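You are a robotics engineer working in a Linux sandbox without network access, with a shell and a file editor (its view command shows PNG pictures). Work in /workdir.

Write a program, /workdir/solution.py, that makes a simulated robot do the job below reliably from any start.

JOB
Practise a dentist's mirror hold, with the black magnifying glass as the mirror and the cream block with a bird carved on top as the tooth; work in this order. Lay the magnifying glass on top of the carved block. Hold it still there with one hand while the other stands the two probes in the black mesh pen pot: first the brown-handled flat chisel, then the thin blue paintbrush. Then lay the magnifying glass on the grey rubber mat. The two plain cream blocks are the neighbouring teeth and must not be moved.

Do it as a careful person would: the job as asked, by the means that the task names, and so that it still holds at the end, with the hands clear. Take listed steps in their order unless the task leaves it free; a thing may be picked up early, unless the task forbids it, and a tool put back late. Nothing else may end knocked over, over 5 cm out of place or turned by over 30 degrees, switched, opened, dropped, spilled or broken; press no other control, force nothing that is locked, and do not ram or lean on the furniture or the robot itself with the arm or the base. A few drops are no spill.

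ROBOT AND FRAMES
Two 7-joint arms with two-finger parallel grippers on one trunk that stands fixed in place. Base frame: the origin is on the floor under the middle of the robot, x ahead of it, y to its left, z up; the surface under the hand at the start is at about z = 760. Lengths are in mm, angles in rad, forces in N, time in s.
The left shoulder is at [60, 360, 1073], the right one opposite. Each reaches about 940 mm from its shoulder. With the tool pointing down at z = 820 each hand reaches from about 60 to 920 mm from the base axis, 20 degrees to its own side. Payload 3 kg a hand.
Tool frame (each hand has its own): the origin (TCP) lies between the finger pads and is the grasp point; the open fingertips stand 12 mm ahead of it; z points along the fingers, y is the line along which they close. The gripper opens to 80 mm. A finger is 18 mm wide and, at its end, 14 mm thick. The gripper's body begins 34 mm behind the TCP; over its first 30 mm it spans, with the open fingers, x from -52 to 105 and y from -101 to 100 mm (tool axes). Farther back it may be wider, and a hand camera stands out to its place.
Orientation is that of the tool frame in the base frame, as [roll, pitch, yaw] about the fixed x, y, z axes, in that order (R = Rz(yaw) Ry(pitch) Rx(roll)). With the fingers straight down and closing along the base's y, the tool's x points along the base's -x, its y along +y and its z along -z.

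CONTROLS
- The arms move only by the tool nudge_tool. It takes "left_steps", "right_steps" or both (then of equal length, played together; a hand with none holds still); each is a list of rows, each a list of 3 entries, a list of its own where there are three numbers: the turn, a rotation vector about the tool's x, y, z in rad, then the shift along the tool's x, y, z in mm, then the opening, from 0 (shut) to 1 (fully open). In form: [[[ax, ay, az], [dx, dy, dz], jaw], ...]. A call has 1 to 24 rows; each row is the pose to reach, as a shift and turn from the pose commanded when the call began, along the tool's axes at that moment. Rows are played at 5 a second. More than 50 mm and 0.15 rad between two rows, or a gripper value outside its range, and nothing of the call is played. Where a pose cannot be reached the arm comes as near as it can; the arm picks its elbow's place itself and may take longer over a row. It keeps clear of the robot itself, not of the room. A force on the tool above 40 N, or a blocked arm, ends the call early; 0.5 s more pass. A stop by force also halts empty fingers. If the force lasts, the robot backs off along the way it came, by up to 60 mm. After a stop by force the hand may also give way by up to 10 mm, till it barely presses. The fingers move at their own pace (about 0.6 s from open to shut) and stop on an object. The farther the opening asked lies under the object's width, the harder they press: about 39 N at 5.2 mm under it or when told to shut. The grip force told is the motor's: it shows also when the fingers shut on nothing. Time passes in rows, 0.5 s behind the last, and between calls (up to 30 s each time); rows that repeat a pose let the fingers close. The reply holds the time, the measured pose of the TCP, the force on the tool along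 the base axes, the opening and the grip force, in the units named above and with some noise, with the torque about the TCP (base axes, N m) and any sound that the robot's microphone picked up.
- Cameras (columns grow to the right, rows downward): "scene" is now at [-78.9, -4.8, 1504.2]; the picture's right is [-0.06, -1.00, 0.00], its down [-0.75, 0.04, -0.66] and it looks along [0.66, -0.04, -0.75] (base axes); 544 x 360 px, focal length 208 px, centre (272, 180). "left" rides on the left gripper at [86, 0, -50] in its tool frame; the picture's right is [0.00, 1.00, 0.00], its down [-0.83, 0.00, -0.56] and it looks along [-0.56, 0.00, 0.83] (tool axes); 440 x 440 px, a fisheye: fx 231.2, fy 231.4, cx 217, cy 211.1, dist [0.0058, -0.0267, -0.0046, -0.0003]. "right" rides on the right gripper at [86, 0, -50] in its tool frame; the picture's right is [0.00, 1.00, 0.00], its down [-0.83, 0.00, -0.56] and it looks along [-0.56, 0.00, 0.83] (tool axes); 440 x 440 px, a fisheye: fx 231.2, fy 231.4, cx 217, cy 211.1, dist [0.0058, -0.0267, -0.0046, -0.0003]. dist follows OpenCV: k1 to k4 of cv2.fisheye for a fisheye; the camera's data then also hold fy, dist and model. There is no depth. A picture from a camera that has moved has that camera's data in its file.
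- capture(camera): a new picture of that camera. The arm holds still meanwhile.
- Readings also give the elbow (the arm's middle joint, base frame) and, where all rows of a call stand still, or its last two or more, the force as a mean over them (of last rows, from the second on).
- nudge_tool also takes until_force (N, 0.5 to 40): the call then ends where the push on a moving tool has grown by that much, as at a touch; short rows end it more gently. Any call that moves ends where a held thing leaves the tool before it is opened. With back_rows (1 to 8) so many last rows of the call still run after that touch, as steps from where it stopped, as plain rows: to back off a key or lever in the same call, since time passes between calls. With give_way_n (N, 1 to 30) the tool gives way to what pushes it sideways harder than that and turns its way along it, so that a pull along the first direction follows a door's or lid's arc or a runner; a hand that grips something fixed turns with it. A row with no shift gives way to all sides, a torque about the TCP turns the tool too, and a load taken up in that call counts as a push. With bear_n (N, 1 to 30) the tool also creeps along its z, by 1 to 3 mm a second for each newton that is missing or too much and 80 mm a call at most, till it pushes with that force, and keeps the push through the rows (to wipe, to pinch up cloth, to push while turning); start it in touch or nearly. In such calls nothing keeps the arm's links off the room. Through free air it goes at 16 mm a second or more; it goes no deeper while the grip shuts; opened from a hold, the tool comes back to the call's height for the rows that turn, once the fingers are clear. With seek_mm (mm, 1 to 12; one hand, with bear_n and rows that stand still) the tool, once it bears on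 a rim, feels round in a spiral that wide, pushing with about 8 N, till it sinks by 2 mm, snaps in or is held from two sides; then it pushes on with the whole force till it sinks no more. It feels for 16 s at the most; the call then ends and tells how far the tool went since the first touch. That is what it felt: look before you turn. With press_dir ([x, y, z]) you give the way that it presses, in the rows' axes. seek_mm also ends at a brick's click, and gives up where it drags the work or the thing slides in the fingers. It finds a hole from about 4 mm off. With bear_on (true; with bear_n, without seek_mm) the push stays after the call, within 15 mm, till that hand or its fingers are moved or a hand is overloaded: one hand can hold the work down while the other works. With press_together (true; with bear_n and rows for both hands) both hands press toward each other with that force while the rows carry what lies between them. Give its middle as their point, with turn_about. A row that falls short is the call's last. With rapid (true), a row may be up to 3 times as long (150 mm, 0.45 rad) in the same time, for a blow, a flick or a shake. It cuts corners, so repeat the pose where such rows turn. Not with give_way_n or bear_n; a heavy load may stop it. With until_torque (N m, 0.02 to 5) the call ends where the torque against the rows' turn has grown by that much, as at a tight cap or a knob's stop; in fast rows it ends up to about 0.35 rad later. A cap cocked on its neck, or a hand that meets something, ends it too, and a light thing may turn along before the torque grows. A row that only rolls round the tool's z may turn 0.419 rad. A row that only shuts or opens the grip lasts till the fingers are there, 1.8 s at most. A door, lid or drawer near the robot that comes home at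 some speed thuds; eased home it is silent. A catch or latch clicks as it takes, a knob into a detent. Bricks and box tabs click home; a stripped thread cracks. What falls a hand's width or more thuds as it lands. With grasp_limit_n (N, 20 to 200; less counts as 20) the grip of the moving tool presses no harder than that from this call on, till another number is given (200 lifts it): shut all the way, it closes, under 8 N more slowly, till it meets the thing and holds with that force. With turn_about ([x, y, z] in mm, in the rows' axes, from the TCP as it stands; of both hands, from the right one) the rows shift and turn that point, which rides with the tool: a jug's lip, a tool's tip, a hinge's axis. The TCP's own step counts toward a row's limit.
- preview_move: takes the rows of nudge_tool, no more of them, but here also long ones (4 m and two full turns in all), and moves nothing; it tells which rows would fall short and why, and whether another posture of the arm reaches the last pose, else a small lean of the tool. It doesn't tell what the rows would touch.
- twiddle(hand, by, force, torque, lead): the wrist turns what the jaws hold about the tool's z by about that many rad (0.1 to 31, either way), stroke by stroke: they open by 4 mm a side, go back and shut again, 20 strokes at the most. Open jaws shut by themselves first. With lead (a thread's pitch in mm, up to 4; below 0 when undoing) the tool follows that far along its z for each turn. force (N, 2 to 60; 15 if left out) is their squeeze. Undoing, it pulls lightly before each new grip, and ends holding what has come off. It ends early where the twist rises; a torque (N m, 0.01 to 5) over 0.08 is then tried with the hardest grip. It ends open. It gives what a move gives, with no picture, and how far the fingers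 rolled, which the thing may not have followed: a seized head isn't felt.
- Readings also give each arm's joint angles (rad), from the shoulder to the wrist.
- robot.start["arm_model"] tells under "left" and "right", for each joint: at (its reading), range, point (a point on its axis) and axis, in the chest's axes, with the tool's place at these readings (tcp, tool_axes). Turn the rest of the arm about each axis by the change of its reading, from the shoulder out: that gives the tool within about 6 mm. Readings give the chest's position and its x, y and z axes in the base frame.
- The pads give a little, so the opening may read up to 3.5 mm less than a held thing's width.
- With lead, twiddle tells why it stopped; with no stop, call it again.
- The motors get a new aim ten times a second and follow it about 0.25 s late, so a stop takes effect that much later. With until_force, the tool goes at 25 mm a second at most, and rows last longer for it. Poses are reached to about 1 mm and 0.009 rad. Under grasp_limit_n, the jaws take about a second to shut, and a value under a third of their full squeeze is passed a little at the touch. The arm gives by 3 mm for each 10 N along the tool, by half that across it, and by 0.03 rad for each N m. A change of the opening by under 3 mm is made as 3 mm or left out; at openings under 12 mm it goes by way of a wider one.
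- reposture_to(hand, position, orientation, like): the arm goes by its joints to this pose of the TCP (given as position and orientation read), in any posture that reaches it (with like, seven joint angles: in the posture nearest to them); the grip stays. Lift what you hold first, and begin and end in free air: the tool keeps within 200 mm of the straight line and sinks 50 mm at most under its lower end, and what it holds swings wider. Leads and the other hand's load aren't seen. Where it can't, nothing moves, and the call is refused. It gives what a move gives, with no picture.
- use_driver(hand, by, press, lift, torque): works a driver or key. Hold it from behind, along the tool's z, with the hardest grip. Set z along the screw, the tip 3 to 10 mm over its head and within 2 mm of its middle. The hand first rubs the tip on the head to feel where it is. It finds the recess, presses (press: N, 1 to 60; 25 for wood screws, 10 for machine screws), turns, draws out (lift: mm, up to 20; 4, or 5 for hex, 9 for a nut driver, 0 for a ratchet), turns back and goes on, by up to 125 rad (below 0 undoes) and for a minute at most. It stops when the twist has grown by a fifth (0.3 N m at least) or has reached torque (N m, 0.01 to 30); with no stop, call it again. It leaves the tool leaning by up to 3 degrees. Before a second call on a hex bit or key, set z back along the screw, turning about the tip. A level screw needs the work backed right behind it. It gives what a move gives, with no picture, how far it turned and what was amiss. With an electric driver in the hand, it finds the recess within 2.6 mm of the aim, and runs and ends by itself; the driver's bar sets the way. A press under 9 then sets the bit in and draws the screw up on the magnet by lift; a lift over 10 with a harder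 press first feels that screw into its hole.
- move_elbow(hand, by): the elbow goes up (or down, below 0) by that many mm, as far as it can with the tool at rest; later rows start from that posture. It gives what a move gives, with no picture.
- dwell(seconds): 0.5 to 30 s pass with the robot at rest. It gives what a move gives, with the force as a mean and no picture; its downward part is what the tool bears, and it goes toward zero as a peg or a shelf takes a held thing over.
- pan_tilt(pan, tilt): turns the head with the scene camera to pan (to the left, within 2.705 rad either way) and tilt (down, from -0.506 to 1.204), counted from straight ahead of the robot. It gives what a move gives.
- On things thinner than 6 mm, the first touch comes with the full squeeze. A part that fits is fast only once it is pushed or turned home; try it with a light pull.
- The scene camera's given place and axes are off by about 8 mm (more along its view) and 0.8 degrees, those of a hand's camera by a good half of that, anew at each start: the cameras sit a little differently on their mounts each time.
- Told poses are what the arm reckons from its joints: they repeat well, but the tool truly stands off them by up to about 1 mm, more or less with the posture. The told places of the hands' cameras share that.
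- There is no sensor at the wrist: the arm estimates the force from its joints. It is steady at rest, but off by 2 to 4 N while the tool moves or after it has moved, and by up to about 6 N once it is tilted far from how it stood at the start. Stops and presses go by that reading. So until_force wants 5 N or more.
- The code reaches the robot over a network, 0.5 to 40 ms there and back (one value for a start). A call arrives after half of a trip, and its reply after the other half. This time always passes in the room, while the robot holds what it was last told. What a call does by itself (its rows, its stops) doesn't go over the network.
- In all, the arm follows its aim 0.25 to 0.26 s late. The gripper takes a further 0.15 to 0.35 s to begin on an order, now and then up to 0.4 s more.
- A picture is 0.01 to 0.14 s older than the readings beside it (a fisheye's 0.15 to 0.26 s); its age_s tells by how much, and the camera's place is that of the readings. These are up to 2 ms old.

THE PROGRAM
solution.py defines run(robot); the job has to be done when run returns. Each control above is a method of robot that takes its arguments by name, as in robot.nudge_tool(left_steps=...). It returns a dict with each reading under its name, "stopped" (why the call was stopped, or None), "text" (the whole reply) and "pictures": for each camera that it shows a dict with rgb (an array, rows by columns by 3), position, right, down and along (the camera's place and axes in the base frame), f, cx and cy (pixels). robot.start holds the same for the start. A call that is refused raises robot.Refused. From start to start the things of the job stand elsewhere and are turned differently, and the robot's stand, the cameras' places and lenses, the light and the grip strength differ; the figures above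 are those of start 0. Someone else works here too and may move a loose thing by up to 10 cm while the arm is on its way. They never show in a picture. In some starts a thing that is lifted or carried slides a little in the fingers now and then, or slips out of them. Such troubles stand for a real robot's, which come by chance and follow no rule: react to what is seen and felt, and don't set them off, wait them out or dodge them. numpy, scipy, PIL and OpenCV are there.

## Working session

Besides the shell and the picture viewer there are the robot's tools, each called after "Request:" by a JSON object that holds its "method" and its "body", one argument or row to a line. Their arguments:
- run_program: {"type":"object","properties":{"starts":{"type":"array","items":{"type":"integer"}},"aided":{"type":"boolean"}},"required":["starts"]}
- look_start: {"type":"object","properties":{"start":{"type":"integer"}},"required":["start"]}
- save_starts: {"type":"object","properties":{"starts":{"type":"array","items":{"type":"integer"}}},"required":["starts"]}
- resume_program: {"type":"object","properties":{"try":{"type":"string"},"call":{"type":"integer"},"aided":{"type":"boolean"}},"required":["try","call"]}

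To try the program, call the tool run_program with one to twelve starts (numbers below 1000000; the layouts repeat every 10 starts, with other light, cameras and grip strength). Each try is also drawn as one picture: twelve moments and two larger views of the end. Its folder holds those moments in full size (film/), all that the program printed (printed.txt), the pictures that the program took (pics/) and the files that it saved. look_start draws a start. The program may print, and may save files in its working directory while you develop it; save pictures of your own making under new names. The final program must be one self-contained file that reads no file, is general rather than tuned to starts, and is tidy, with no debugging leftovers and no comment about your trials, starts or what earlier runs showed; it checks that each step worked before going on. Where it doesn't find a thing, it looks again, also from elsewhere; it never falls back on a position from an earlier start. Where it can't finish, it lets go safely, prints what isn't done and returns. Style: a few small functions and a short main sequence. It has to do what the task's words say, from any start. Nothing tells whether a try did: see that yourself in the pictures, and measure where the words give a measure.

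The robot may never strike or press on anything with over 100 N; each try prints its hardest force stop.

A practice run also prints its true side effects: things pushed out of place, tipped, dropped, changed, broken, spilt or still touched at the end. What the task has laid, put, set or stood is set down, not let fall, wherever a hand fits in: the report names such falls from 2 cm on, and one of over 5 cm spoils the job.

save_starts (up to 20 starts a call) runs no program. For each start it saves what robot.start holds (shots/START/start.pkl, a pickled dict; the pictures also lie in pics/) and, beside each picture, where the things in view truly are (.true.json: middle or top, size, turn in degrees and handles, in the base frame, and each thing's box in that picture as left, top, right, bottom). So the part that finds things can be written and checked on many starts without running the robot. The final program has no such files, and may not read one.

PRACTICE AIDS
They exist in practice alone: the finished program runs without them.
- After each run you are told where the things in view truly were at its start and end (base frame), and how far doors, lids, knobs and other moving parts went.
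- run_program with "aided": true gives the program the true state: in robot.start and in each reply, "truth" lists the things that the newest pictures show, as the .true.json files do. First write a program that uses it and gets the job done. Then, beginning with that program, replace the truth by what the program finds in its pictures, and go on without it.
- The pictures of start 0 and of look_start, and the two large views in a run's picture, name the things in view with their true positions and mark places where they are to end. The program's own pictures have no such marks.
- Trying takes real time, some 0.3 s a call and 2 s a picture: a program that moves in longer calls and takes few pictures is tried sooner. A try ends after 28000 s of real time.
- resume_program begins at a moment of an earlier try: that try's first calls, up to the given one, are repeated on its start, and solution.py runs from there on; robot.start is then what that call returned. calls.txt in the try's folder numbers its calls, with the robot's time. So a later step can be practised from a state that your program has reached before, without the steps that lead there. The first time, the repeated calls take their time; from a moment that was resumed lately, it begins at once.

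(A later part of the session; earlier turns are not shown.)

View /workdir/v/ev_chisel.png

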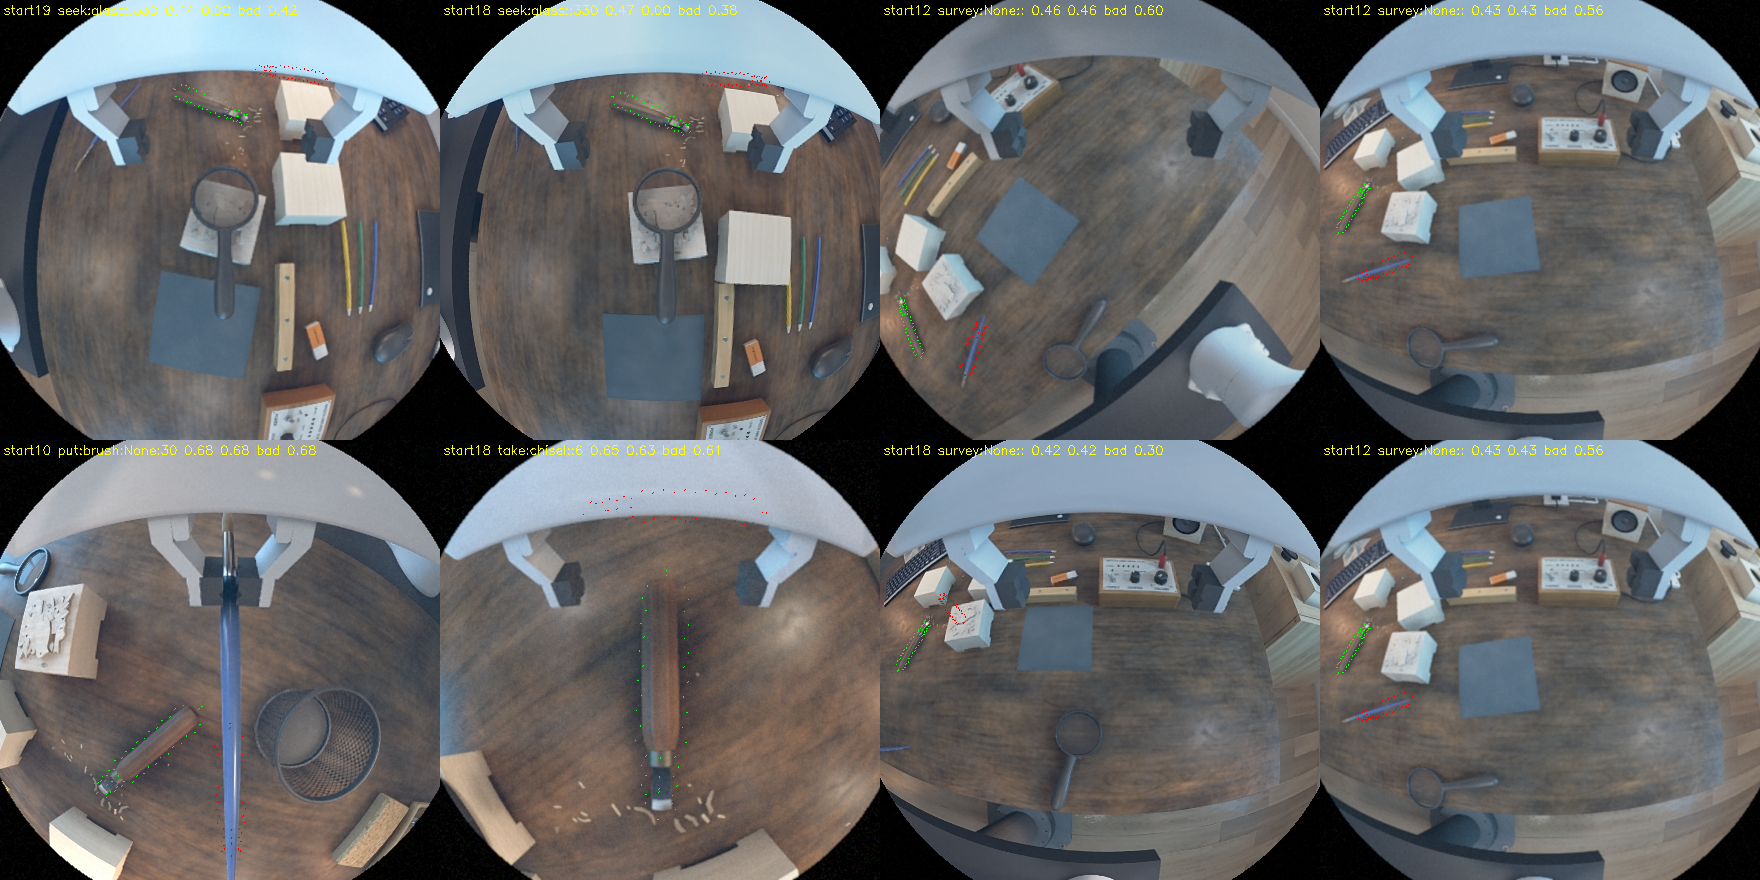

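```bash
cd /workdir && ls -la . dev runs | head -100 && cat dev/p_motion.py
```

```text
.:
total 88
drwxr-xr-x  8 agent agent  4096 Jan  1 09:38 .
drwxr-xr-x 22 root  root   4096 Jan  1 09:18 ..
drwxr-xr-x  2 agent agent  4096 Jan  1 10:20 dev
drwxr-xr-x  2 agent agent  4096 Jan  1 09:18 pics
drwxr-xr-x 29 agent agent  4096 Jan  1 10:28 runs
drwxr-xr-x 22 agent agent  4096 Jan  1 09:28 shots
-rw-r--r--  1 agent agent 25487 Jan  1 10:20 solution.py
drwxr-xr-x  3 agent agent  4096 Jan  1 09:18 start0
-rw-r--r--  1 agent agent   663 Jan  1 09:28 t1.py
-rw-r--r--  1 agent agent   459 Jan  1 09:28 t2.py
-rw-r--r--  1 agent agent   493 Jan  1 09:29 t3.py
-rw-r--r--  1 agent agent   763 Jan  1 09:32 t4.py
-rw-r--r--  1 agent agent  2838 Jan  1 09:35 t5.py
-rw-r--r--  1 agent agent   776 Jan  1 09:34 t6.py
-rw-r--r--  1 agent agent   474 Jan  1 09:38 t7.py
drwxr-xr-x  2 agent agent  4096 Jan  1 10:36 v

dev:
total 104
drwxr-xr-x 2 agent agent  4096 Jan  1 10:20 .
drwxr-xr-x 8 agent agent  4096 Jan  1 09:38 ..
-rw-r--r-- 1 agent agent  1744 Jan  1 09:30 base0.py
-rw-r--r-- 1 agent agent  1386 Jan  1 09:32 cam.py
-rw-r--r-- 1 agent agent  2527 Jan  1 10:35 ev1.py
-rw-r--r-- 1 agent agent  2450 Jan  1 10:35 lib.py
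-rw-r--r-- 1 agent agent   789 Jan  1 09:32 mont.py
-rw-r--r-- 1 agent agent 10620 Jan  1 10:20 old_motion.py
-rw-r--r-- 1 agent agent  3455 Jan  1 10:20 old_view.py
-rw-r--r-- 1 agent agent 10587 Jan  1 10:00 p_aided.py
-rw-r--r-- 1 agent agent  5495 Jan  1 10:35 p_find.py
-rw-r--r-- 1 agent agent 10510 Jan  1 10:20 p_job.py
-rw-r--r-- 1 agent agent 10526 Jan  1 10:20 p_motion.py
-rw-r--r-- 1 agent agent  2160 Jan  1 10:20 p_oracle.py
-rw-r--r-- 1 agent agent  2291 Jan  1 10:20 p_truth.py
-rw-r--r-- 1 agent agent  3434 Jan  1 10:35 p_view.py
-rw-r--r-- 1 agent agent   538 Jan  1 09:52 showlog.py

runs:
total 116
drwxr-xr-x 29 agent agent 4096 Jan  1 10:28 .
drwxr-xr-x  8 agent agent 4096 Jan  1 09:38 ..
drwxr-xr-x  4 agent agent 4096 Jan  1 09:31 002_start0
drwxr-xr-x  4 agent agent 4096 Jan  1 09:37 003_start1
drwxr-xr-x  4 agent agent 4096 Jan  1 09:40 004_start0
drwxr-xr-x  4 agent agent 4096 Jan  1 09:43 005_start0
drwxr-xr-x  4 agent agent 4096 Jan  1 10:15 006_start0
drwxr-xr-x  4 agent agent 4096 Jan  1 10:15 006_start1
drwxr-xr-x  4 agent agent 4096 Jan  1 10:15 006_start2
drwxr-xr-x  4 agent agent 4096 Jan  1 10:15 006_start3
drwxr-xr-x  4 agent agent 4096 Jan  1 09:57 007_start3
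drwxr-xr-x  4 agent agent 4096 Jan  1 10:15 008_start4
drwxr-xr-x  4 agent agent 4096 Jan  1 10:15 008_start5
drwxr-xr-x  4 agent agent 4096 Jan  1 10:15 008_start6
drwxr-xr-x  4 agent agent 4096 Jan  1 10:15 008_start7
drwxr-xr-x  4 agent agent 4096 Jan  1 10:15 008_start8
drwxr-xr-x  4 agent agent 4096 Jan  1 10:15 008_start9
drwxr-xr-x  4 agent agent 4096 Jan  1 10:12 009_start8
drwxr-xr-x  4 agent agent 4096 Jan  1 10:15 010_start16
drwxr-xr-x  4 agent agent 4096 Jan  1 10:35 011_start10
drwxr-xr-x  4 agent agent 4096 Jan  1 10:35 011_start11
drwxr-xr-x  4 agent agent 4096 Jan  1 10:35 012_start12
drwxr-xr-x  4 agent agent 4096 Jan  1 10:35 012_start13
drwxr-xr-x  4 agent agent 4096 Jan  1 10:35 012_start14
drwxr-xr-x  4 agent agent 4096 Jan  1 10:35 012_start15
drwxr-xr-x  4 agent agent 4096 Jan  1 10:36 012_start16
drwxr-xr-x  4 agent agent 4096 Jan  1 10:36 012_start17
drwxr-xr-x  4 agent agent 4096 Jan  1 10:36 012_start18
drwxr-xr-x  4 agent agent 4096 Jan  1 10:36 012_start19
"""Dentist's mirror hold: the right hand lays and holds the magnifying glass, the left stands the probes.

Lengths are in mm. A thing's pose is that of its middle, with x toward the lens, the blade or the bristles.
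"""
from collections import namedtuple
from itertools import combinations, product

import cv2
import numpy as np
from scipy.optimize import least_squares
from scipy.spatial import cKDTree
from scipy.spatial.transform import Rotation, Slerp

DESK = 760.0
DEG = np.pi / 180


class Failed(Exception):
    """A step that could not be brought off."""


class Dropped(Failed):
    """The held thing has left the fingers."""


# Geometry

def frame(position, turn=np.eye(3)):
    pose = np.eye(4)
    pose[:3, :3], pose[:3, 3] = turn, position
    return pose


def turned(x, y, z, yaw=0.0, dip=0.0):
    return frame([x, y, z], Rotation.from_euler("ZY", [yaw, dip], degrees=True).as_matrix())


def hand_pose(position, heading, lean=0.0):
    """Fingers down, with the camera facing `heading`; `lean` points the fingers that way too."""
    return turned(*position, heading, 180 - lean)


def yaw_of(pose):
    return np.arctan2(pose[1, 0], pose[0, 0]) / DEG


def raised(pose, height):
    return frame(pose[:3, 3] + [0, 0, height], pose[:3, :3])


def place(pose, points):
    return np.asarray(points, float) @ pose[:3, :3].T + pose[:3, 3]


def apart(one, two):
    """How far two poses differ, a degree counting as a millimetre."""
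    step = np.linalg.inv(one) @ two
    return np.hypot(np.linalg.norm(step[:3, 3]), Rotation.from_matrix(step[:3, :3]).magnitude() / DEG)


def box(xs, ys, zs, step=8):
    """Points on the faces of a box."""
    axes = [np.linspace(a, b, int((b - a) / step) + 2) for a, b in (xs, ys, zs)]
    points = np.stack(np.meshgrid(*axes), -1).reshape(-1, 3)
    return points[((points == points.min(0)) | (points == points.max(0))).any(1)]


def tube(radius, zs, x=0.0):
    return np.array([[x + radius * np.cos(a), radius * np.sin(a), z] for a in np.linspace(0, 2 * np.pi, 32)
                     for z in np.linspace(*zs, int((zs[1] - zs[0]) / 8) + 2)])


def fingers(opening):
    one = np.vstack([box((-9, 9), (0, 14), (-8, 12)), box((-10, 10), (8, 27), (-34, -8))]) + [0, opening / 2, 0]
    return np.array([one, one * [1, -1, 1]])


PALM = np.vstack([box((-23, 23), (-101, 101), (-100, -34), 12), box((-53, -23), (-19, 19), (-82, -42)),
                  place(turned(95, 0, -63, dip=-34), box(*[(-16, 16)] * 3)), tube(46, (-250, -100))[::3]])
SHAPES = {"tooth": box((-45, 45), (-45, 45), (-31, 31)), "pot": tube(40, (-49, 49)),
          "mat": box((-75, 75), (-75, 75), (-1.5, 1.5), 200),
          "glass": np.vstack([tube(41, (-9, 9), 54), box((-95, 12), (-11, 11), (-9, 9))]),
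          "chisel": np.vstack([box((-75, 33), (-9, 9), (-10.5, 10.5)), box((33, 75), (-6, 6), (-2, 2))]),
          "brush": box((-112, 112), (-3, 3), (-4.5, 4.5))}
HALF = {name: shape.max(0) for name, shape in SHAPES.items()}


# Arms

class Arm:
    """One arm: its readings, its kinematics and its moves."""

    def __init__(self, robot, side):
        self.robot, self.side, self.sign = robot, side, 1 if side == "left" else -1
        self.reply, self.opening, self.mount = robot.start, 80, np.eye(4)
        self.holds, self.held = None, None
        model = robot.start["arm_model"][side]
        chest = frame(robot.start["chest position"], np.array(robot.start["chest axes"]).T)
        self.at, self.limits = np.array(model["at"]), np.array(model["range"])
        self.points = place(chest, model["point"])
        self.axes = np.array(model["axis"]) @ chest[:3, :3].T
        self.axes /= np.linalg.norm(self.axes, axis=1, keepdims=True)
        self.tool = chest @ frame(model["tcp"], Rotation.from_matrix(np.array(model["tool_axes"]).T).as_matrix())

    def read(self, name):
        return np.array(self.reply[f"{self.side}_{name}"], float)

    @property
    def pose(self):
        return frame(self.read("position"), Rotation.from_euler("xyz", self.read("orientation")).as_matrix())

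    def body(self, opening):
        """Points on the hand and on what it holds, in the tool frame."""
        return np.vstack([PALM, *fingers(opening)] + ([place(self.held, SHAPES[self.holds])] if self.holds else []))

    def forward(self, joints):
        """Tool poses, joint points and joint axes for rows of joint angles."""
        motion = np.tile(np.eye(4), (len(joints), 1, 1))
        points, axes = [], []
        for point, axis, angle in zip(self.points, self.axes, (joints - self.at).T):
            points.append(motion[:, :3, :3] @ point + motion[:, :3, 3])
            axes.append(motion[:, :3, :3] @ axis)
            step = np.tile(np.eye(4), (len(joints), 1, 1))
            step[:, :3, :3] = Rotation.from_rotvec(angle[:, None] * axis).as_matrix()
            step[:, :3, 3] = point - step[:, :3, :3] @ point
            motion = motion @ step
        return motion @ self.tool, np.stack(points, 1), np.stack(axes, 1)

    def solve(self, goals, joints):
        """Elbow-up joint angles for the goals, and how strained each posture is (inf: out of reach)."""
        low, high = self.limits.T
        for turn in range(60):
            poses, points, axes = self.forward(joints)
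            twist = Rotation.from_matrix(goals[:, :3, :3] @ poses[:, :3, :3].transpose(0, 2, 1)).as_rotvec()
            miss = np.hstack([(goals[:, :3, 3] - poses[:, :3, 3]) / 400, twist])
            jacobian = np.concatenate([np.cross(axes, poses[:, None, :3, 3] - points) / 400, axes], 2)
            inverse = jacobian @ np.linalg.inv(jacobian.transpose(0, 2, 1) @ jacobian + 1e-3 * np.eye(6))
            crowding = np.maximum(low + 0.35 - joints, 0) - np.maximum(joints - high + 0.35, 0)
            ease = (crowding - joints * [0, 0, 0.15, 0, 0, 0, 0]) * (turn < 52)
            step = ease + np.einsum("nij,nj->ni", inverse, miss - np.einsum("nij,ni->nj", jacobian, ease))
            joints = np.clip(joints + step / np.maximum(1, 3 * np.abs(step).max(1, keepdims=True)), low, high)
        strain = (30 * (crowding ** 2).sum(1) + (np.maximum(1250 - points[:, 3, 2], 0) / 100) ** 2
                  + 4 * np.maximum(np.abs(joints[:, 4]) - 1.5, 0))
        fits = (np.abs(miss).max(1) < 0.005) & (np.minimum(joints - low, high - joints).min(1) > 0.04)
        return joints, np.where(fits, strain, np.inf)

    def bones(self, joints):
        """Points along the forearm and the wrist."""
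        poses, points, _ = self.forward(joints)
        chain = np.stack([points[:, 3], points[:, 4], *(poses[:, :3, 3] - d * poses[:, :3, 2] for d in (207, 120))], 1)
        return np.concatenate([chain[:, :-1] * (1 - k) + chain[:, 1:] * k for k in np.linspace(0, 1, 6)], 1)

    def postures(self, goals, hovers, other):
        """Up to three postures over each goal, one for each way of winding the wrist, and their costs."""
        bearing = -self.sign * np.arctan2(*(goals[0, :2, 3] - self.points[0, :2])[::-1])
        seeds = np.tile([[bearing, 0.3, 0, 2.5, 0, 0.9, roll] for roll in (-2.8, -0.8, 1.2)], (len(goals), 1))
        down, strain = self.solve(np.repeat(goals, 3, 0), seeds)
        up, strain_up = self.solve(np.repeat(hovers, 3, 0), down)
        column = [[*self.points[0, :2], z] for z in np.arange(DESK, self.points[0, 2] + 40, 40)]
        fixed = cKDTree(np.vstack([other.bones(other.read("joint angles")[None])[0], column]))
        room = fixed.query(np.concatenate([self.bones(down), self.bones(up)], 1))[0].min(1)
        return up, (strain + strain_up + (np.maximum(200 - room, 0) / 30) ** 2 + np.abs(up - down).max(1) ** 2
                    + 0.15 * np.abs(up - self.read("joint angles")).sum(1))

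    def sweep(self, joints):
        """The poses that the tool passes when the joints turn evenly to a posture."""
        start = self.solve(self.pose[None], self.read("joint angles")[None])[0][0]
        return self.forward(np.linspace(start, joints, 18))[0]

    def rows(self, poses):
        rows, last = [], np.zeros(3)
        for step in np.linalg.inv(self.pose) @ np.array(poses):
            turn = Rotation.from_matrix(step[:3, :3]).as_rotvec()
            if np.linalg.norm(turn - last) > np.pi:
                turn *= 1 - 2 * np.pi / np.linalg.norm(turn)
            rows.append([turn.tolist(), step[:3, 3].tolist(), self.opening / 80])
            last = turn
        return {f"{self.side}_steps": rows}

    def can(self, poses):
        return "short" not in self.robot.preview_move(**self.rows(poses))["text"]

    def play(self, poses, **options):
        self.reply = self.robot.nudge_tool(**self.rows(poses), **options)
        if self.holds and self.read("gripper_width") < 2:
            raise Dropped(f"the {self.holds} slipped from the fingers")
        return not self.reply["stopped"] and "out of reach" not in self.reply["text"]

    def move(self, *poses, pace=36, **options):
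        """Moves through the poses at `pace` mm a row; False where the move was stopped."""
        poses = np.array([self.pose, *poses])
        turns = Rotation.from_matrix(poses[:, :3, :3])
        legs = np.maximum(np.linalg.norm(np.diff(poses[:, :3, 3], axis=0), axis=1) / pace,
                          (turns[:-1].inv() * turns[1:]).magnitude() / 0.12)
        marks = np.cumsum([0, *(legs + 1e-3)])
        times = np.linspace(0, marks[-1], int(marks[-1]) + 2)[1:]
        path = [frame([np.interp(t, marks, axis) for axis in poses[:, :3, 3].T], turn)
                for t, turn in zip(times, Slerp(marks, turns)(times).as_matrix())]
        return all(self.play(path[first:first + 24], **options) for first in range(0, len(path), 24))

    def lower(self, goal, pace=5):
        """Sinks gently to the goal and returns by how much a touch, felt twice, kept it higher."""
        if not self.move(goal, pace=pace, until_force=6) and self.pose[2, 3] > goal[2, 3] + 12:
            self.move(raised(self.pose, 6))
            self.move(goal, pace=2, until_force=7)
        return self.pose[2, 3] - goal[2, 3]

    def grip(self, opening):
        self.opening, self.holds = opening, None
        self.play([self.pose] * 2)

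    def picture(self):
        """A picture from the settled hand, and the parts of the hand that stand in it."""
        self.reply = self.robot.dwell(seconds=0.5)
        parts = [*fingers(self.read("gripper_width"))] + [box((-20, 20), (y, y + 26), (-70, -39)) for y in range(-104, 104, 26)]
        return self.robot.capture(camera=self.side)["pictures"][self.side], [place(self.pose, part) for part in parts]
```

```bash
cd /workdir && cat dev/p_view.py dev/p_find.py
```

```text
class View:
    """One picture of a hand's camera, as log colours that can be looked up at points of the room."""

    def __init__(self, picture, mount, covered):
        self.lens = picture
        self.camera = frame(picture["position"], np.array([picture[k] for k in ("right", "down", "along")]).T) @ mount
        rgb = picture["rgb"]
        rows, columns = np.indices(rgb.shape[:2])
        hidden = np.uint8(np.hypot(columns - picture["cx"], rows - picture["cy"]) > 0.99 * picture["f"])
        for part in covered:
            pixels = self.pixels(part)
            cv2.fillConvexPoly(hidden, cv2.convexHull(pixels.round().astype(np.int32)), 1)
        self.colour = np.log(cv2.GaussianBlur(np.float32(rgb), (0, 0), 0.7) + 12)
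        self.colour[cv2.dilate(hidden, np.ones((7, 7))) > 0] = np.nan

    def pixels(self, points):
        lens = self.lens
        ray = (points - self.camera[:3, 3]) @ self.camera[:3, :3]
        off = np.hypot(ray[..., :1], ray[..., 1:2]) + 1e-9
        angle = np.minimum(np.arctan2(off, ray[..., 2:]), 1.4)
        bent = angle * np.polyval([*lens["dist"][::-1], 1], angle ** 2)
        return np.float32(ray[..., :2] * bent / off * [lens["f"], lens["fy"]] + [lens["cx"], lens["cy"]])

    def colours(self, points):
        """The colours at rows by columns of points; nan where the camera does not see them."""
        return cv2.remap(self.colour, self.pixels(points), None, cv2.INTER_LINEAR, borderValue=(np.nan,) * 3)


def level_grid(middle, reach, step, height):
    xs, ys = (np.arange(m - r, m + r, step) for m, r in zip(middle, reach))
    return np.stack(np.broadcast_arrays(xs[None], ys[:, None], height), -1)


def shifted(values):
    return frame(values[:3], Rotation.from_rotvec(values[3:] / 500).as_matrix())


def mount_error(views):
    """How a camera sits on its mount: the correction under which its views agree on the grain of the desk."""
    grid = level_grid(views[-1].camera[:2, 3] + [180, 0], (300, 380), 2, DESK)
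    greys = [view.colours(grid).mean(2) for view in views]
    grains = [grey - cv2.GaussianBlur(grey, (0, 0), 4) for grey in greys]
    pairs = []
    for a, b in combinations(range(len(views)), 2):
        one, two = (np.uint8(np.clip(np.nan_to_num(grains[k]) * 600, -127, 127) + 128) for k in (a, b))
        both = cv2.erode(np.uint8(np.isfinite(grains[a] + grains[b])), np.ones((15, 15)))
        here = cv2.goodFeaturesToTrack(one, 500, 0.002, 9, mask=both, blockSize=11)
        if here is None:
            continue
        there, found, miss = cv2.calcOpticalFlowPyrLK(one, two, here, None, maxLevel=2)
        good = (found[:, 0] > 0) & (miss[:, 0] < np.median(miss))
        pairs.append([(views[k].camera, place(np.linalg.inv(views[k].camera), grid[0, 0] + 2 * np.c_[p[good, 0], np.zeros(good.sum())]))
                      for k, p in ((a, here), (b, there))])

    def on_desk(camera, rays):
        rays = rays @ camera[:3, :3].T
        return camera[:2, 3] + rays[:, :2] * (DESK - camera[2, 3]) / rays[:, 2:]

    def misses(values):
        gaps = [np.subtract(*(on_desk(camera @ shifted(values), rays) for camera, rays in pair)).ravel() for pair in pairs]
        gaps = np.concatenate(gaps)
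        return np.concatenate([np.sign(gaps) * np.sqrt(np.log1p((gaps / scale) ** 2)), values / 3])

    values = np.zeros(6)
    for scale in (4, 1.5, 0.6):
        values = least_squares(misses, values).x

    return shifted(values)


def rod(xs, radii, tint, count):
    """Contrast pairs across both flanks of a round part that lies along x."""
    return [[x, 0, 0, x, 0, 0, side, 0, 0, max(r - 2.5, r / 3), r + gap, *tint]
            for k, x in enumerate(np.linspace(xs[0], xs[-1], count)) for r, gap in [(np.interp(x, xs, radii), 2 + 2.5 * (k % 2))]
            for side in (1, -1)]


def hoop(x, z, radius, inner, outers, tint, count):
    """Contrast pairs across a level circle."""
    return [[*point, *point, np.sin(a), -np.cos(a), 0, inner, outer, *tint]
            for a in np.arange(count) * 2 * np.pi / count for point in [(x + radius * np.cos(a), radius * np.sin(a), z)]
            for outer in outers]


def square(half, z, tint):
    """Contrast pairs across the edges of a level square."""
    return [[*point, *point, s, -c, 0, -gap, gap, *tint] for c, s in ((1, 0), (0, 1), (-1, 0), (0, -1))
            for k, gap in ((-.85, 3), (-.6, 7), (0, 3), (.6, 7), (.85, 3)) for point in [(half * (c - k * s), half * (s + k * c), z)]]


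def joint(inside, outside, tint):
    """Contrast pairs along x, between a part and the next one or the ground."""
    return [[a, 0, 0, b, 0, 0, 1, 0, 0, 0, 0, *tint] for a, b in zip(inside, outside)]


def pairs(outline, poses, eye):
    """Where the outline's inner and outer points lie for each pose, as seen from the eye."""
    turn, middle = poses[:, :3, :3].transpose(0, 2, 1), poses[:, None, :3, 3]
    inner, outer = outline[:, 0:3] @ turn + middle, outline[:, 3:6] @ turn + middle
    across = np.cross(outline[:, 6:9] @ turn, inner - eye)
    across /= np.linalg.norm(across, axis=2, keepdims=True)
    return inner + across * outline[:, 9:10], outer + across * outline[:, 10:11]


def tint(bright, blue=0.0, purple=0.0):
    """Weights for a difference of log colours."""
    return bright / 3 + blue * np.array([-1, 0, 1]) + purple * np.array([0.5, -1, 0.5])


def outlines(g=(1.5, 6), c=(6, 0, 25), p=(0, 6, -5)):
  return {k: np.array(v, float) for k, v in {
    "glass": rod((-85, -70, -50, -10, 5), (10, 12, 11.5, 8, 8), tint(*g), 10) + hoop(53.5, 0, 38.5, 0, (-7, 7), tint(0, 7), 16)
             + joint((-91, -89), (-99, -102), tint(*g)),
    "chisel": rod((-70, 28), (10.3, 10.3), tint(*c), 12) + rod((37, 62), (6.5, 6), tint(0.5, 6), 5) + rod((68, 72), (6, 6), tint(3, 4), 2)
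              + joint((-71, -68), (-79, -83), tint(*c)) + joint((29, 24, 18), (38, 50, 58), tint(0, -3, 15)) + joint((71, 72), (60, 80), tint(4)),
    "brush": rod((-108, 30, 50), (2.2, 4.5, 4.2), tint(1, 3), 14) + rod((58, 82), (3.6, 3), tint(3, 1), 4) + rod((90, 102), (3.3, 2.3), tint(4, -1), 2)
             + joint((50, 44, -108), (58, 66, -117), tint(0, 3)) + joint((80,), (91,), tint(0, 5)),
    "pot": hoop(0, -46, 38, -4, (5,), tint(*p), 20) + hoop(0, 47, 39, 0, (5,), tint(*p), 20)
           + [[0, 0, z, 0, 0, z, 0, 0, side, 37, 45, *tint(-3, 3)] for z in (-30, -10, 10, 30) for side in (1, -1)],
    "mat": square(75, 1, tint(1, 3)),
    "block": square(45, 30, tint(2)) + square(45, -27, tint(2))}.items()}
OUTLINES = outlines()


def match(views, outline, poses):
    """How well the pictures show the outline at each pose: about 0 for not at all, 1 at best."""
    total, seen = 0, 0.25 * len(outline)
    for view in views:
        inner, outer = pairs(outline, poses, view.camera[:3, 3])
        contrast = np.tanh(((view.colours(inner) - view.colours(outer)) * outline[:, 11:]).sum(2))
        total, seen = total + np.nansum(contrast, 1), seen + np.isfinite(contrast).sum(1)
    return total / seen


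def scan(view, outline, starts, reach, count=3, step=3):
    """The likeliest poses among the starts, each shifted over a level window."""
    middle, size, layers = starts[0, :2, 3], 2 * reach // step, {}

    def layer(point, weights):
        key = round(point[2] / 5) * 5, *weights
        if key not in layers:
            values = view.colours(level_grid(middle, (reach + 132,) * 2, step, key[0])) @ np.float32(weights)
            layers[key] = np.int16(127 * np.nan_to_num(values, nan=np.nanmedian(view.colour[::9, ::9] @ weights)))
        x, y = (round((point[k] - middle[k] + 132) / step) for k in (0, 1))
        return layers[key][y:y + size, x:x + size]

    scores = np.zeros((len(starts), size, size), np.int16)
    for score, inner, outer in zip(scores, *(side.tolist() for side in pairs(outline, starts, starts[0, :3, 3] + [1, 0, 1e4]))):
        for a, b, weights in zip(inner, outer, outline[:, 11:].tolist()):
            score += cv2.subtract(layer(a, weights), layer(b, weights), dtype=cv2.CV_8S)
    best, found = scores.max(0), []
    for _ in range(count):
        y, x = np.unravel_index(best.argmax(), best.shape)
        found.append(turned(x * step - reach, y * step - reach, 0) @ starts[scores[:, y, x].argmax()])
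        cv2.circle(best, (int(x), int(y)), 6, -9999, -1)
    return found


def refine(views, outline, pose, spread=(4, 4, 0, 0, 0, 0.04)):
    """The best pose near the given one, and its match; `spread` is along and about the thing's own axes."""
    random = np.random.default_rng(0)
    for shrink in (1, 0.7, 0.5, 0.3, 0.2):
        values = np.vstack([np.zeros(6), random.normal(size=(80, 6)) * spread * shrink])
        steps = np.tile(np.eye(4), (len(values), 1, 1))
        steps[:, :3, :3], steps[:, :3, 3] = Rotation.from_rotvec(values[:, 3:]).as_matrix(), values[:, :3]
        scores = match(views, outline, pose @ steps)
        pose = pose @ steps[scores.argmax()]
    return scores.max(), pose
```

```bash
cd /workdir && cat dev/p_job.py dev/p_truth.py dev/p_oracle.py
```

```text
# The job

Grasp = namedtuple("Grasp", "places toward leans skews camera opening")
GRASPS = {"glass": Grasp((-3, -12), 1, (10, 0, 20, -10, -20, -28), (0, -12, 12), (0, 2), 46),
          "hold": Grasp((-66, -56), 1, (10, 20, 0, -10), (0,), (0, 3), 54),
          "chisel": Grasp((-52, -46), 1, (25, 33, 15, 5), (0, -12, 12, -24, 24), (4, 0), 50),
          "brush": Grasp((46, 33, 18), -1, (25, 33, 15, 5, -5), (0, -12, 12, -24, 24), (4, 0), 40)}
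LOOKOUTS = (((430, 170, 310), -63, -11), ((440, 400, 320), 46, -29), ((560, 250, 240), 0, -40), ((470, 380, 340), 0, -14))


def grasps(pose, name, style):
    """(cost, tool pose, where the fingers will turn the thing to) for the ways of gripping a lying thing."""
    options = []
    for along, side, lean, skew in product(style.places, (1, -1), style.leans, style.skews):
        tool = hand_pose(place(pose, [along, 0, 0]), yaw_of(pose) + skew + 90 - 90 * side * style.toward, side * lean)
        floor = max(DESK, tool[2, 3] - HALF[name][2])
        cost = abs(along - style.places[0]) / 12 + ((lean - style.leans[0]) / 15) ** 2 + (skew / 16) ** 2
        options.append((cost + style.camera[side < 0], raised(tool, floor + 0.7 - place(tool, fingers(0)[0])[:, 2].min()),
                        turned(along, 0, 0, skew) @ turned(-along, 0, 0)))
    return options


def berths(name, target, pose, arm):
    """(cost, pose) for the ways in which a thing may come to rest on or in its target."""
    x, y, z = pose[:3, 3]
    if target == "tooth":
        return [(abs(yaw - 90) / 25, turned(x, y, z + 38.5, yaw) @ turned(-27, 0, 0)) for yaw in range(30, 151, 15)]
    if target == "mat":
        return [(3 - 3 * np.cos((yaw + 40) * DEG), turned(x, y, z + 10.5, yaw) @ turned(-4, 0, 0))
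                for yaw in yaw_of(pose) + 45 + 90 * np.arange(4)]
    if target == "pot":
        end = GRASPS[name].toward
        feet = [(0, 0)] if name == "chisel" else tube(20, (0, 0))[:62:8, :2]
        return [(cost, turned(x + dx, y + dy, z - 46, yaw, end * dip) @ turned(-end * HALF[name][0], 0, 0))
                for (dx, dy), yaw, (cost, dip) in product(feet, range(0, 360, 20), ((0, 78), (1.5, 86)))]
    return [(np.hypot(ahead - x, side - y) / 100 + abs(turn) / 100, turned(ahead, side, DESK + HALF[name][2], yaw_of(pose) + turn))
            for ahead, side, turn in product((360, 410), (-120, -50, 20, 50, 120), range(-60, 61, 30))]


class Job:
    """What is known about the desk, and the steps that are carried out on it."""

    def __init__(self, robot):
        self.left, self.right = Arm(robot, "left"), Arm(robot, "right")
        self.things, self.clutter = {}, np.empty((0, 3))
        self.random = np.random.default_rng(0)

    def other(self, arm):
        return self.right if arm is self.left else self.left

    def obstacles(self, *but):
        return np.vstack([self.clutter] + [place(pose, SHAPES[name]) for name, pose in self.things.items() if name not in but])

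    def plan(self, arm, options, skip, onto=None, opening=80, vary=0.0):
        """The cheapest option whose pose is clear of everything and within reach, and the way to a place over it."""
        body, tree = arm.body(opening), cKDTree(self.obstacles(skip))
        everything = cKDTree(np.vstack([self.obstacles(skip, onto), place(self.other(arm).pose, PALM)]))

        def aloft(pose):
            pose = raised(pose, max(0, DESK + 105 - place(pose, body)[:, 2].min()))
            while tree.query(place(pose, body), distance_upper_bound=40)[0].min() < 40:
                pose = raised(pose, 12)
            return pose

        def hover(pose):
            out = pose[:2, 3] - arm.points[0, :2]
            return aloft(turned(*out * 0.7 * max(0, 320 / np.linalg.norm(out) - 1), 0) @ pose)

        def gap(pose):
            points = np.vstack([place(raised(pose, height), body) for height in (0, 40, 80)])
            return min(everything.query(points, distance_upper_bound=30)[0].min(), place(pose, PALM)[:, 2].min() - DESK + 8, 30)

        gaps = np.array([gap(option[1]) for option in options])
        costs = [option[0] for option in options] + ((30 - gaps) / 8) ** 2 + self.random.uniform(0, vary, len(gaps))
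        best = [k for k in np.argsort(costs) if gaps[k] > 6][:120]
        if best:
            hovers = np.array([hover(options[k][1]) for k in best])
            joints, totals = arm.postures(np.array([options[k][1] for k in best]), hovers, self.other(arm))
            totals += np.repeat(costs[best], 3)
            for n in [n for n in np.argsort(totals)[:24] if np.isfinite(totals[n])]:
                option = options[best[n // 3]]
                route = [aloft(pose) for pose in arm.sweep(joints[n])] + [hovers[n // 3]]
                self.note = totals[n], gaps[best[n // 3]], option[0]
                if arm.can(route + [raised(option[1], 35), option[1]]):
                    return option, route
        raise Failed(f"the {arm.side} hand finds no clear pose within its reach")

    def go(self, arm, options, skip, **wishes):
        """Travels to a place over the best option; None if the arm was stopped on its way."""
        option, route = self.plan(arm, options, skip, **wishes)
        return option if arm.move(*route) else None

    def park(self, arm):
        (x, y, z), heading, lean = LOOKOUTS[-1]
        self.go(arm, [(0, hand_pose((x, arm.sign * y, DESK + z), heading, lean))], arm.holds)

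    def overlook(self, arm, point, height, vary=0.0):
        """Brings the hand's camera over a point."""
        options = []
        for heading, back in product(range(0, 360, 30), (30, 100, 170)):
            eye = place(turned(*point[:2], DESK + height, heading), [-back, 0, 0])
            options.append((back / 60, hand_pose(eye, heading, np.arctan2(back, height) / DEG - 30) @ turned(-86, 0, 50)))
        return self.go(arm, options, arm.holds, vary=vary)

    def take(self, arm, name, style, vary=0.0):
        """Grips a thing, looking again on the way down; False if it was not where it had been seen."""
        seen = self.things[name]
        under = "tooth" if seen[2, 3] > DESK + 60 else "mat"
        option = self.go(arm, grasps(seen, name, style), name, onto=under, opening=style.opening, vary=vary)
        if not option:
            return False
        grasp = np.linalg.inv(seen) @ option[1]
        for height in (40, 6, 0):
            if not self.look(arm, name) or apart(self.things[name], seen) > 15:
                return False
            goal = raised(self.things[name] @ grasp, height)
            arm.opening = style.opening if height < 40 else 80
            if not (arm.move(goal) if height == 40 else arm.lower(goal, 5 if height else 1.5) < 4):
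                return False
        arm.grip(0)
        if not HALF[name][2] < arm.read("gripper_width") < 3.2 * HALF[name][2]:
            arm.grip(style.opening)
            return False
        arm.holds, arm.held = name, np.linalg.inv(arm.pose) @ self.things[name] @ option[2]
        arm.held[1, 3] = 0
        return True

    def put(self, arm, target, vary=0.0):
        """Sets the held thing down on its target and lets go; False if either has shifted or something is in the way."""
        name, held, seen = arm.holds, arm.held, self.things[target or arm.holds]
        options = [(cost, pose @ np.linalg.inv(held), pose) for cost, pose in berths(name, target, seen, arm)]
        option = self.go(arm, options, name, opening=GRASPS[name].opening, vary=vary, onto=target != "pot" and target)
        if not option:
            return False
        berth = np.linalg.inv(seen) @ option[2]
        for height in (110, 60, 10, -6) if target == "pot" else (30, 8, -5):
            there = self.check(arm, target)
            now = self.things[target] if target else seen
            goal = now @ berth @ np.linalg.inv(arm.held)
            if not there or apart(now, seen) > 15 or apart(arm.held, held) > 15:
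                return False
            if arm.lower(raised(goal, height), 5 if height > 0 else 1.5) > 2:
                break
        if arm.pose[2, 3] > goal[2, 3] + 15:
            return False
        self.things[name] = arm.pose @ arm.held
        self.let_go(arm)
        return True

    def let_go(self, arm):
        arm.grip(min(80, arm.read("gripper_width") + 30))
        arm.move(arm.pose @ turned(0, 0, -25), arm.pose @ turned(0, 0, -60), pace=20)
        arm.grip(80)

    def pick(self, arm, name, style):
        for attempt in range(8):
            if self.take(arm, name, style, attempt / 2):
                return
            arm.move(raised(arm.pose, 40))
            arm.grip(80)
            self.seek(arm, name)
        raise Failed(f"the {name} could not be gripped")

    def carry(self, arm, target):
        arm.move(raised(arm.pose, 30), raised(arm.pose, 60), pace=20)
        self.check(arm, None)
        for attempt in range(6):
            if self.put(arm, target, attempt / 2):
                return
            arm.move(raised(arm.pose, 30))
            if target:
                self.seek(arm, target)
        raise Failed(f"the {arm.holds} could not be set down")

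    def bring(self, arm, name, target):
        """Brings a thing to its target, and does so again until it is seen to rest there."""
        for _ in range(6):
            self.pick(arm, name, GRASPS[name])
            try:
                self.carry(arm, target)
                if target is None:
                    return self.seek(arm, name)
            except Dropped:
                self.things[name] = turned(*(arm.pose @ arm.held)[:2, 3], DESK + HALF[name][2])
                arm.grip(80)
            self.seek(arm, name)
            if target and self.rests(name, target):
                return
        raise Failed(f"the {name} does not stay on the {target}")

    def rests(self, name, target):
        pose, base = self.things[name], self.things[target]
        if target == "pot":
            return abs(pose[2, 0]) > 0.6
        x, y, z = place(np.linalg.inv(base) @ pose, [15, 0, 0])
        return max(abs(x), abs(y)) < {"tooth": 30, "mat": 40}[target] and z > HALF[target][2] and abs(pose[2, 0]) < 0.2

    def ensure_reach(self, arm, name):
        """Has the other hand lay a thing nearer the middle if this one cannot grip it where it is."""
        try:
            self.plan(arm, grasps(self.things[name], name, GRASPS[name]), name, opening=GRASPS[name].opening)
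        except Failed:
            self.bring(self.other(arm), name, None)
            self.park(self.other(arm))

import pickle
KEY={'magnifying glass':'glass','carved bird block':'tooth','flat chisel':'chisel','pen pot':'pot','art brush':'brush','rubber carving mat':'mat','plain basswood block':'block'}
LOG=[]; STATE={}
def truepose(t,name,near=None):
    C=[turned(*t['centre'],t['yaw'],s*t['tilt']) for s in (1,-1)]
    if name in('pot','mat','tooth','block'): return turned(*t['centre'],t['yaw'])
    if t['tilt']>170 or t['tilt']<3: return turned(*t['centre'],t['yaw'])
    if near is None: return C[name=='brush']
    return min(C,key=lambda c:np.abs(c[:3,0]-near[:3,0]).sum())
_picture=Arm.picture
def picture(arm):
    cap=arm.robot.capture
    class Spy:
        def __getattr__(s,k): return getattr(STATE['robot'],k)
        def capture(s,camera): STATE['r']=STATE['robot'].capture(camera=camera); return STATE['r']
    arm.robot=Spy(); pic,parts=_picture(arm); arm.robot=STATE['robot']; j=STATE['job']
    import sys; f=sys._getframe(1); st=[]
    while f and f.f_code.co_name!='run':
        if f.f_code.co_name in('take','put','carry','seek','survey'): st.append(f.f_code.co_name+':'+str(f.f_locals.get('name',arm.holds))+':'+str(f.f_locals.get('target',''))+':'+str(f.f_locals.get('height','')))
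        f=f.f_back
    LOG.append(dict(tag=st[0] if st else '',cam=arm.side,pic=pic,truth=STATE['r'].get('truth',[]),pose=arm.pose,width=float(arm.read('gripper_width')),holds=arm.holds,held=arm.held,things=dict(j.things),time=arm.reply['time']))
    return pic,parts
Arm.picture=picture
_play=Arm.play
def play(arm,poses,**o):
    try: ok=_play(arm,poses,**o)
    except Dropped as e: print('   DROPPED',e,arm.reply['time'],arm.pose[:3,3].round()); raise
    if not ok and 'as much as was asked' not in str(arm.reply['stopped']): print('   !! stop',arm.side,arm.reply['time'],str(arm.reply['stopped'])[:110],'reach' if 'out of reach' in arm.reply['text'] else '',arm.pose[:3,3].round())
    return ok
Arm.play=play
def traced(name):
    f=getattr(Job,name)
    def g(s,arm,*a,**k):
        r=f(s,arm,*a,**k); print(name,arm.side,[x for x in a if isinstance(x,str)],r,'t',arm.reply['time'],'w',arm.read('gripper_width'),'plan',np.round(s.note,1)); return r
    setattr(Job,name,g)
traced('take'); traced('put')
def seen(name): return [t for t in LOG[-1]['truth'] if KEY.get(t['name'])==name]
def look(s,arm,name,snap=True):
    if snap: arm.picture()
    t=seen(name)
    if not t: print('   not seen',name,LOG[-1]['tag']); return False
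    P=truepose(t[0],name,s.things.get(name))
    if name in s.things and apart(P,s.things[name])>8: print('   moved',name,LOG[-1]['tag'],s.things[name][:3,3].round(),t[0]['centre'],t[0]['yaw'],t[0]['tilt'])
    s.things[name]=P; return True
def check(s,arm,target):
    arm.picture()
    if target: look(s,arm,target,False)
    t=seen(arm.holds)
    if t:
        P=np.linalg.inv(arm.pose)@truepose(t[0],arm.holds,arm.pose@arm.held); H=arm.held.copy()
        ax=P[:3,0]*[1,0,1]; ax/=np.linalg.norm(ax); H[:3,0]=ax; H[:3,1]=[0,np.sign(H[1,1]),0]; H[:3,2]=np.cross(ax,H[:3,1]); H[:3,3]=P[:3,3]*[1,0,1]
        if apart(H,arm.held)>3: print('   slid',arm.holds,LOG[-1]['tag'],(np.linalg.inv(arm.held)@H)[:3,3].round(1),round(apart(H,arm.held),1)); arm.held=H
    return True
def seek(s,arm,name):
    for height in (250,330):
        s.overlook(arm,s.things[name][:3,3],height,vary=(height-250)/20); ok=look(s,arm,name)
def survey(s):
    for arm in (s.left,s.right):
        for (x,y,z),h,l in LOOKOUTS:
            arm.move(hand_pose((x,arm.sign*y,DESK+z),arm.sign*h,l),pace=45); arm.picture()
            for n in SHAPES:
                if seen(n): s.things[n]=truepose(seen(n)[0],n)
            if len(seen('block'))==2: s.clutter=np.vstack([place(truepose(t,'block'),SHAPES['tooth']) for t in seen('block')])
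Job.look,Job.check,Job.seek,Job.survey=look,check,seek,survey
def run(robot):
    job=Job(robot); STATE.update(robot=robot,job=job); left,right=job.left,job.right
    try:
        job.survey()
        for arm,name in ((left,'brush'),(left,'chisel'),(right,'glass')): job.ensure_reach(arm,name)
        job.bring(right,'glass','tooth')
        job.pick(right,'glass',GRASPS['hold'])
        for name in ('chisel','brush'): job.bring(left,name,'pot')
        job.park(left); job.let_go(right)
        job.bring(right,'glass','mat'); job.park(right); print('DONE')
    except (Failed,robot.Refused) as e: print('FAILED',repr(e))
    finally:
        pickle.dump(LOG,open('log.pkl','wb')); print('.'*1500)
```

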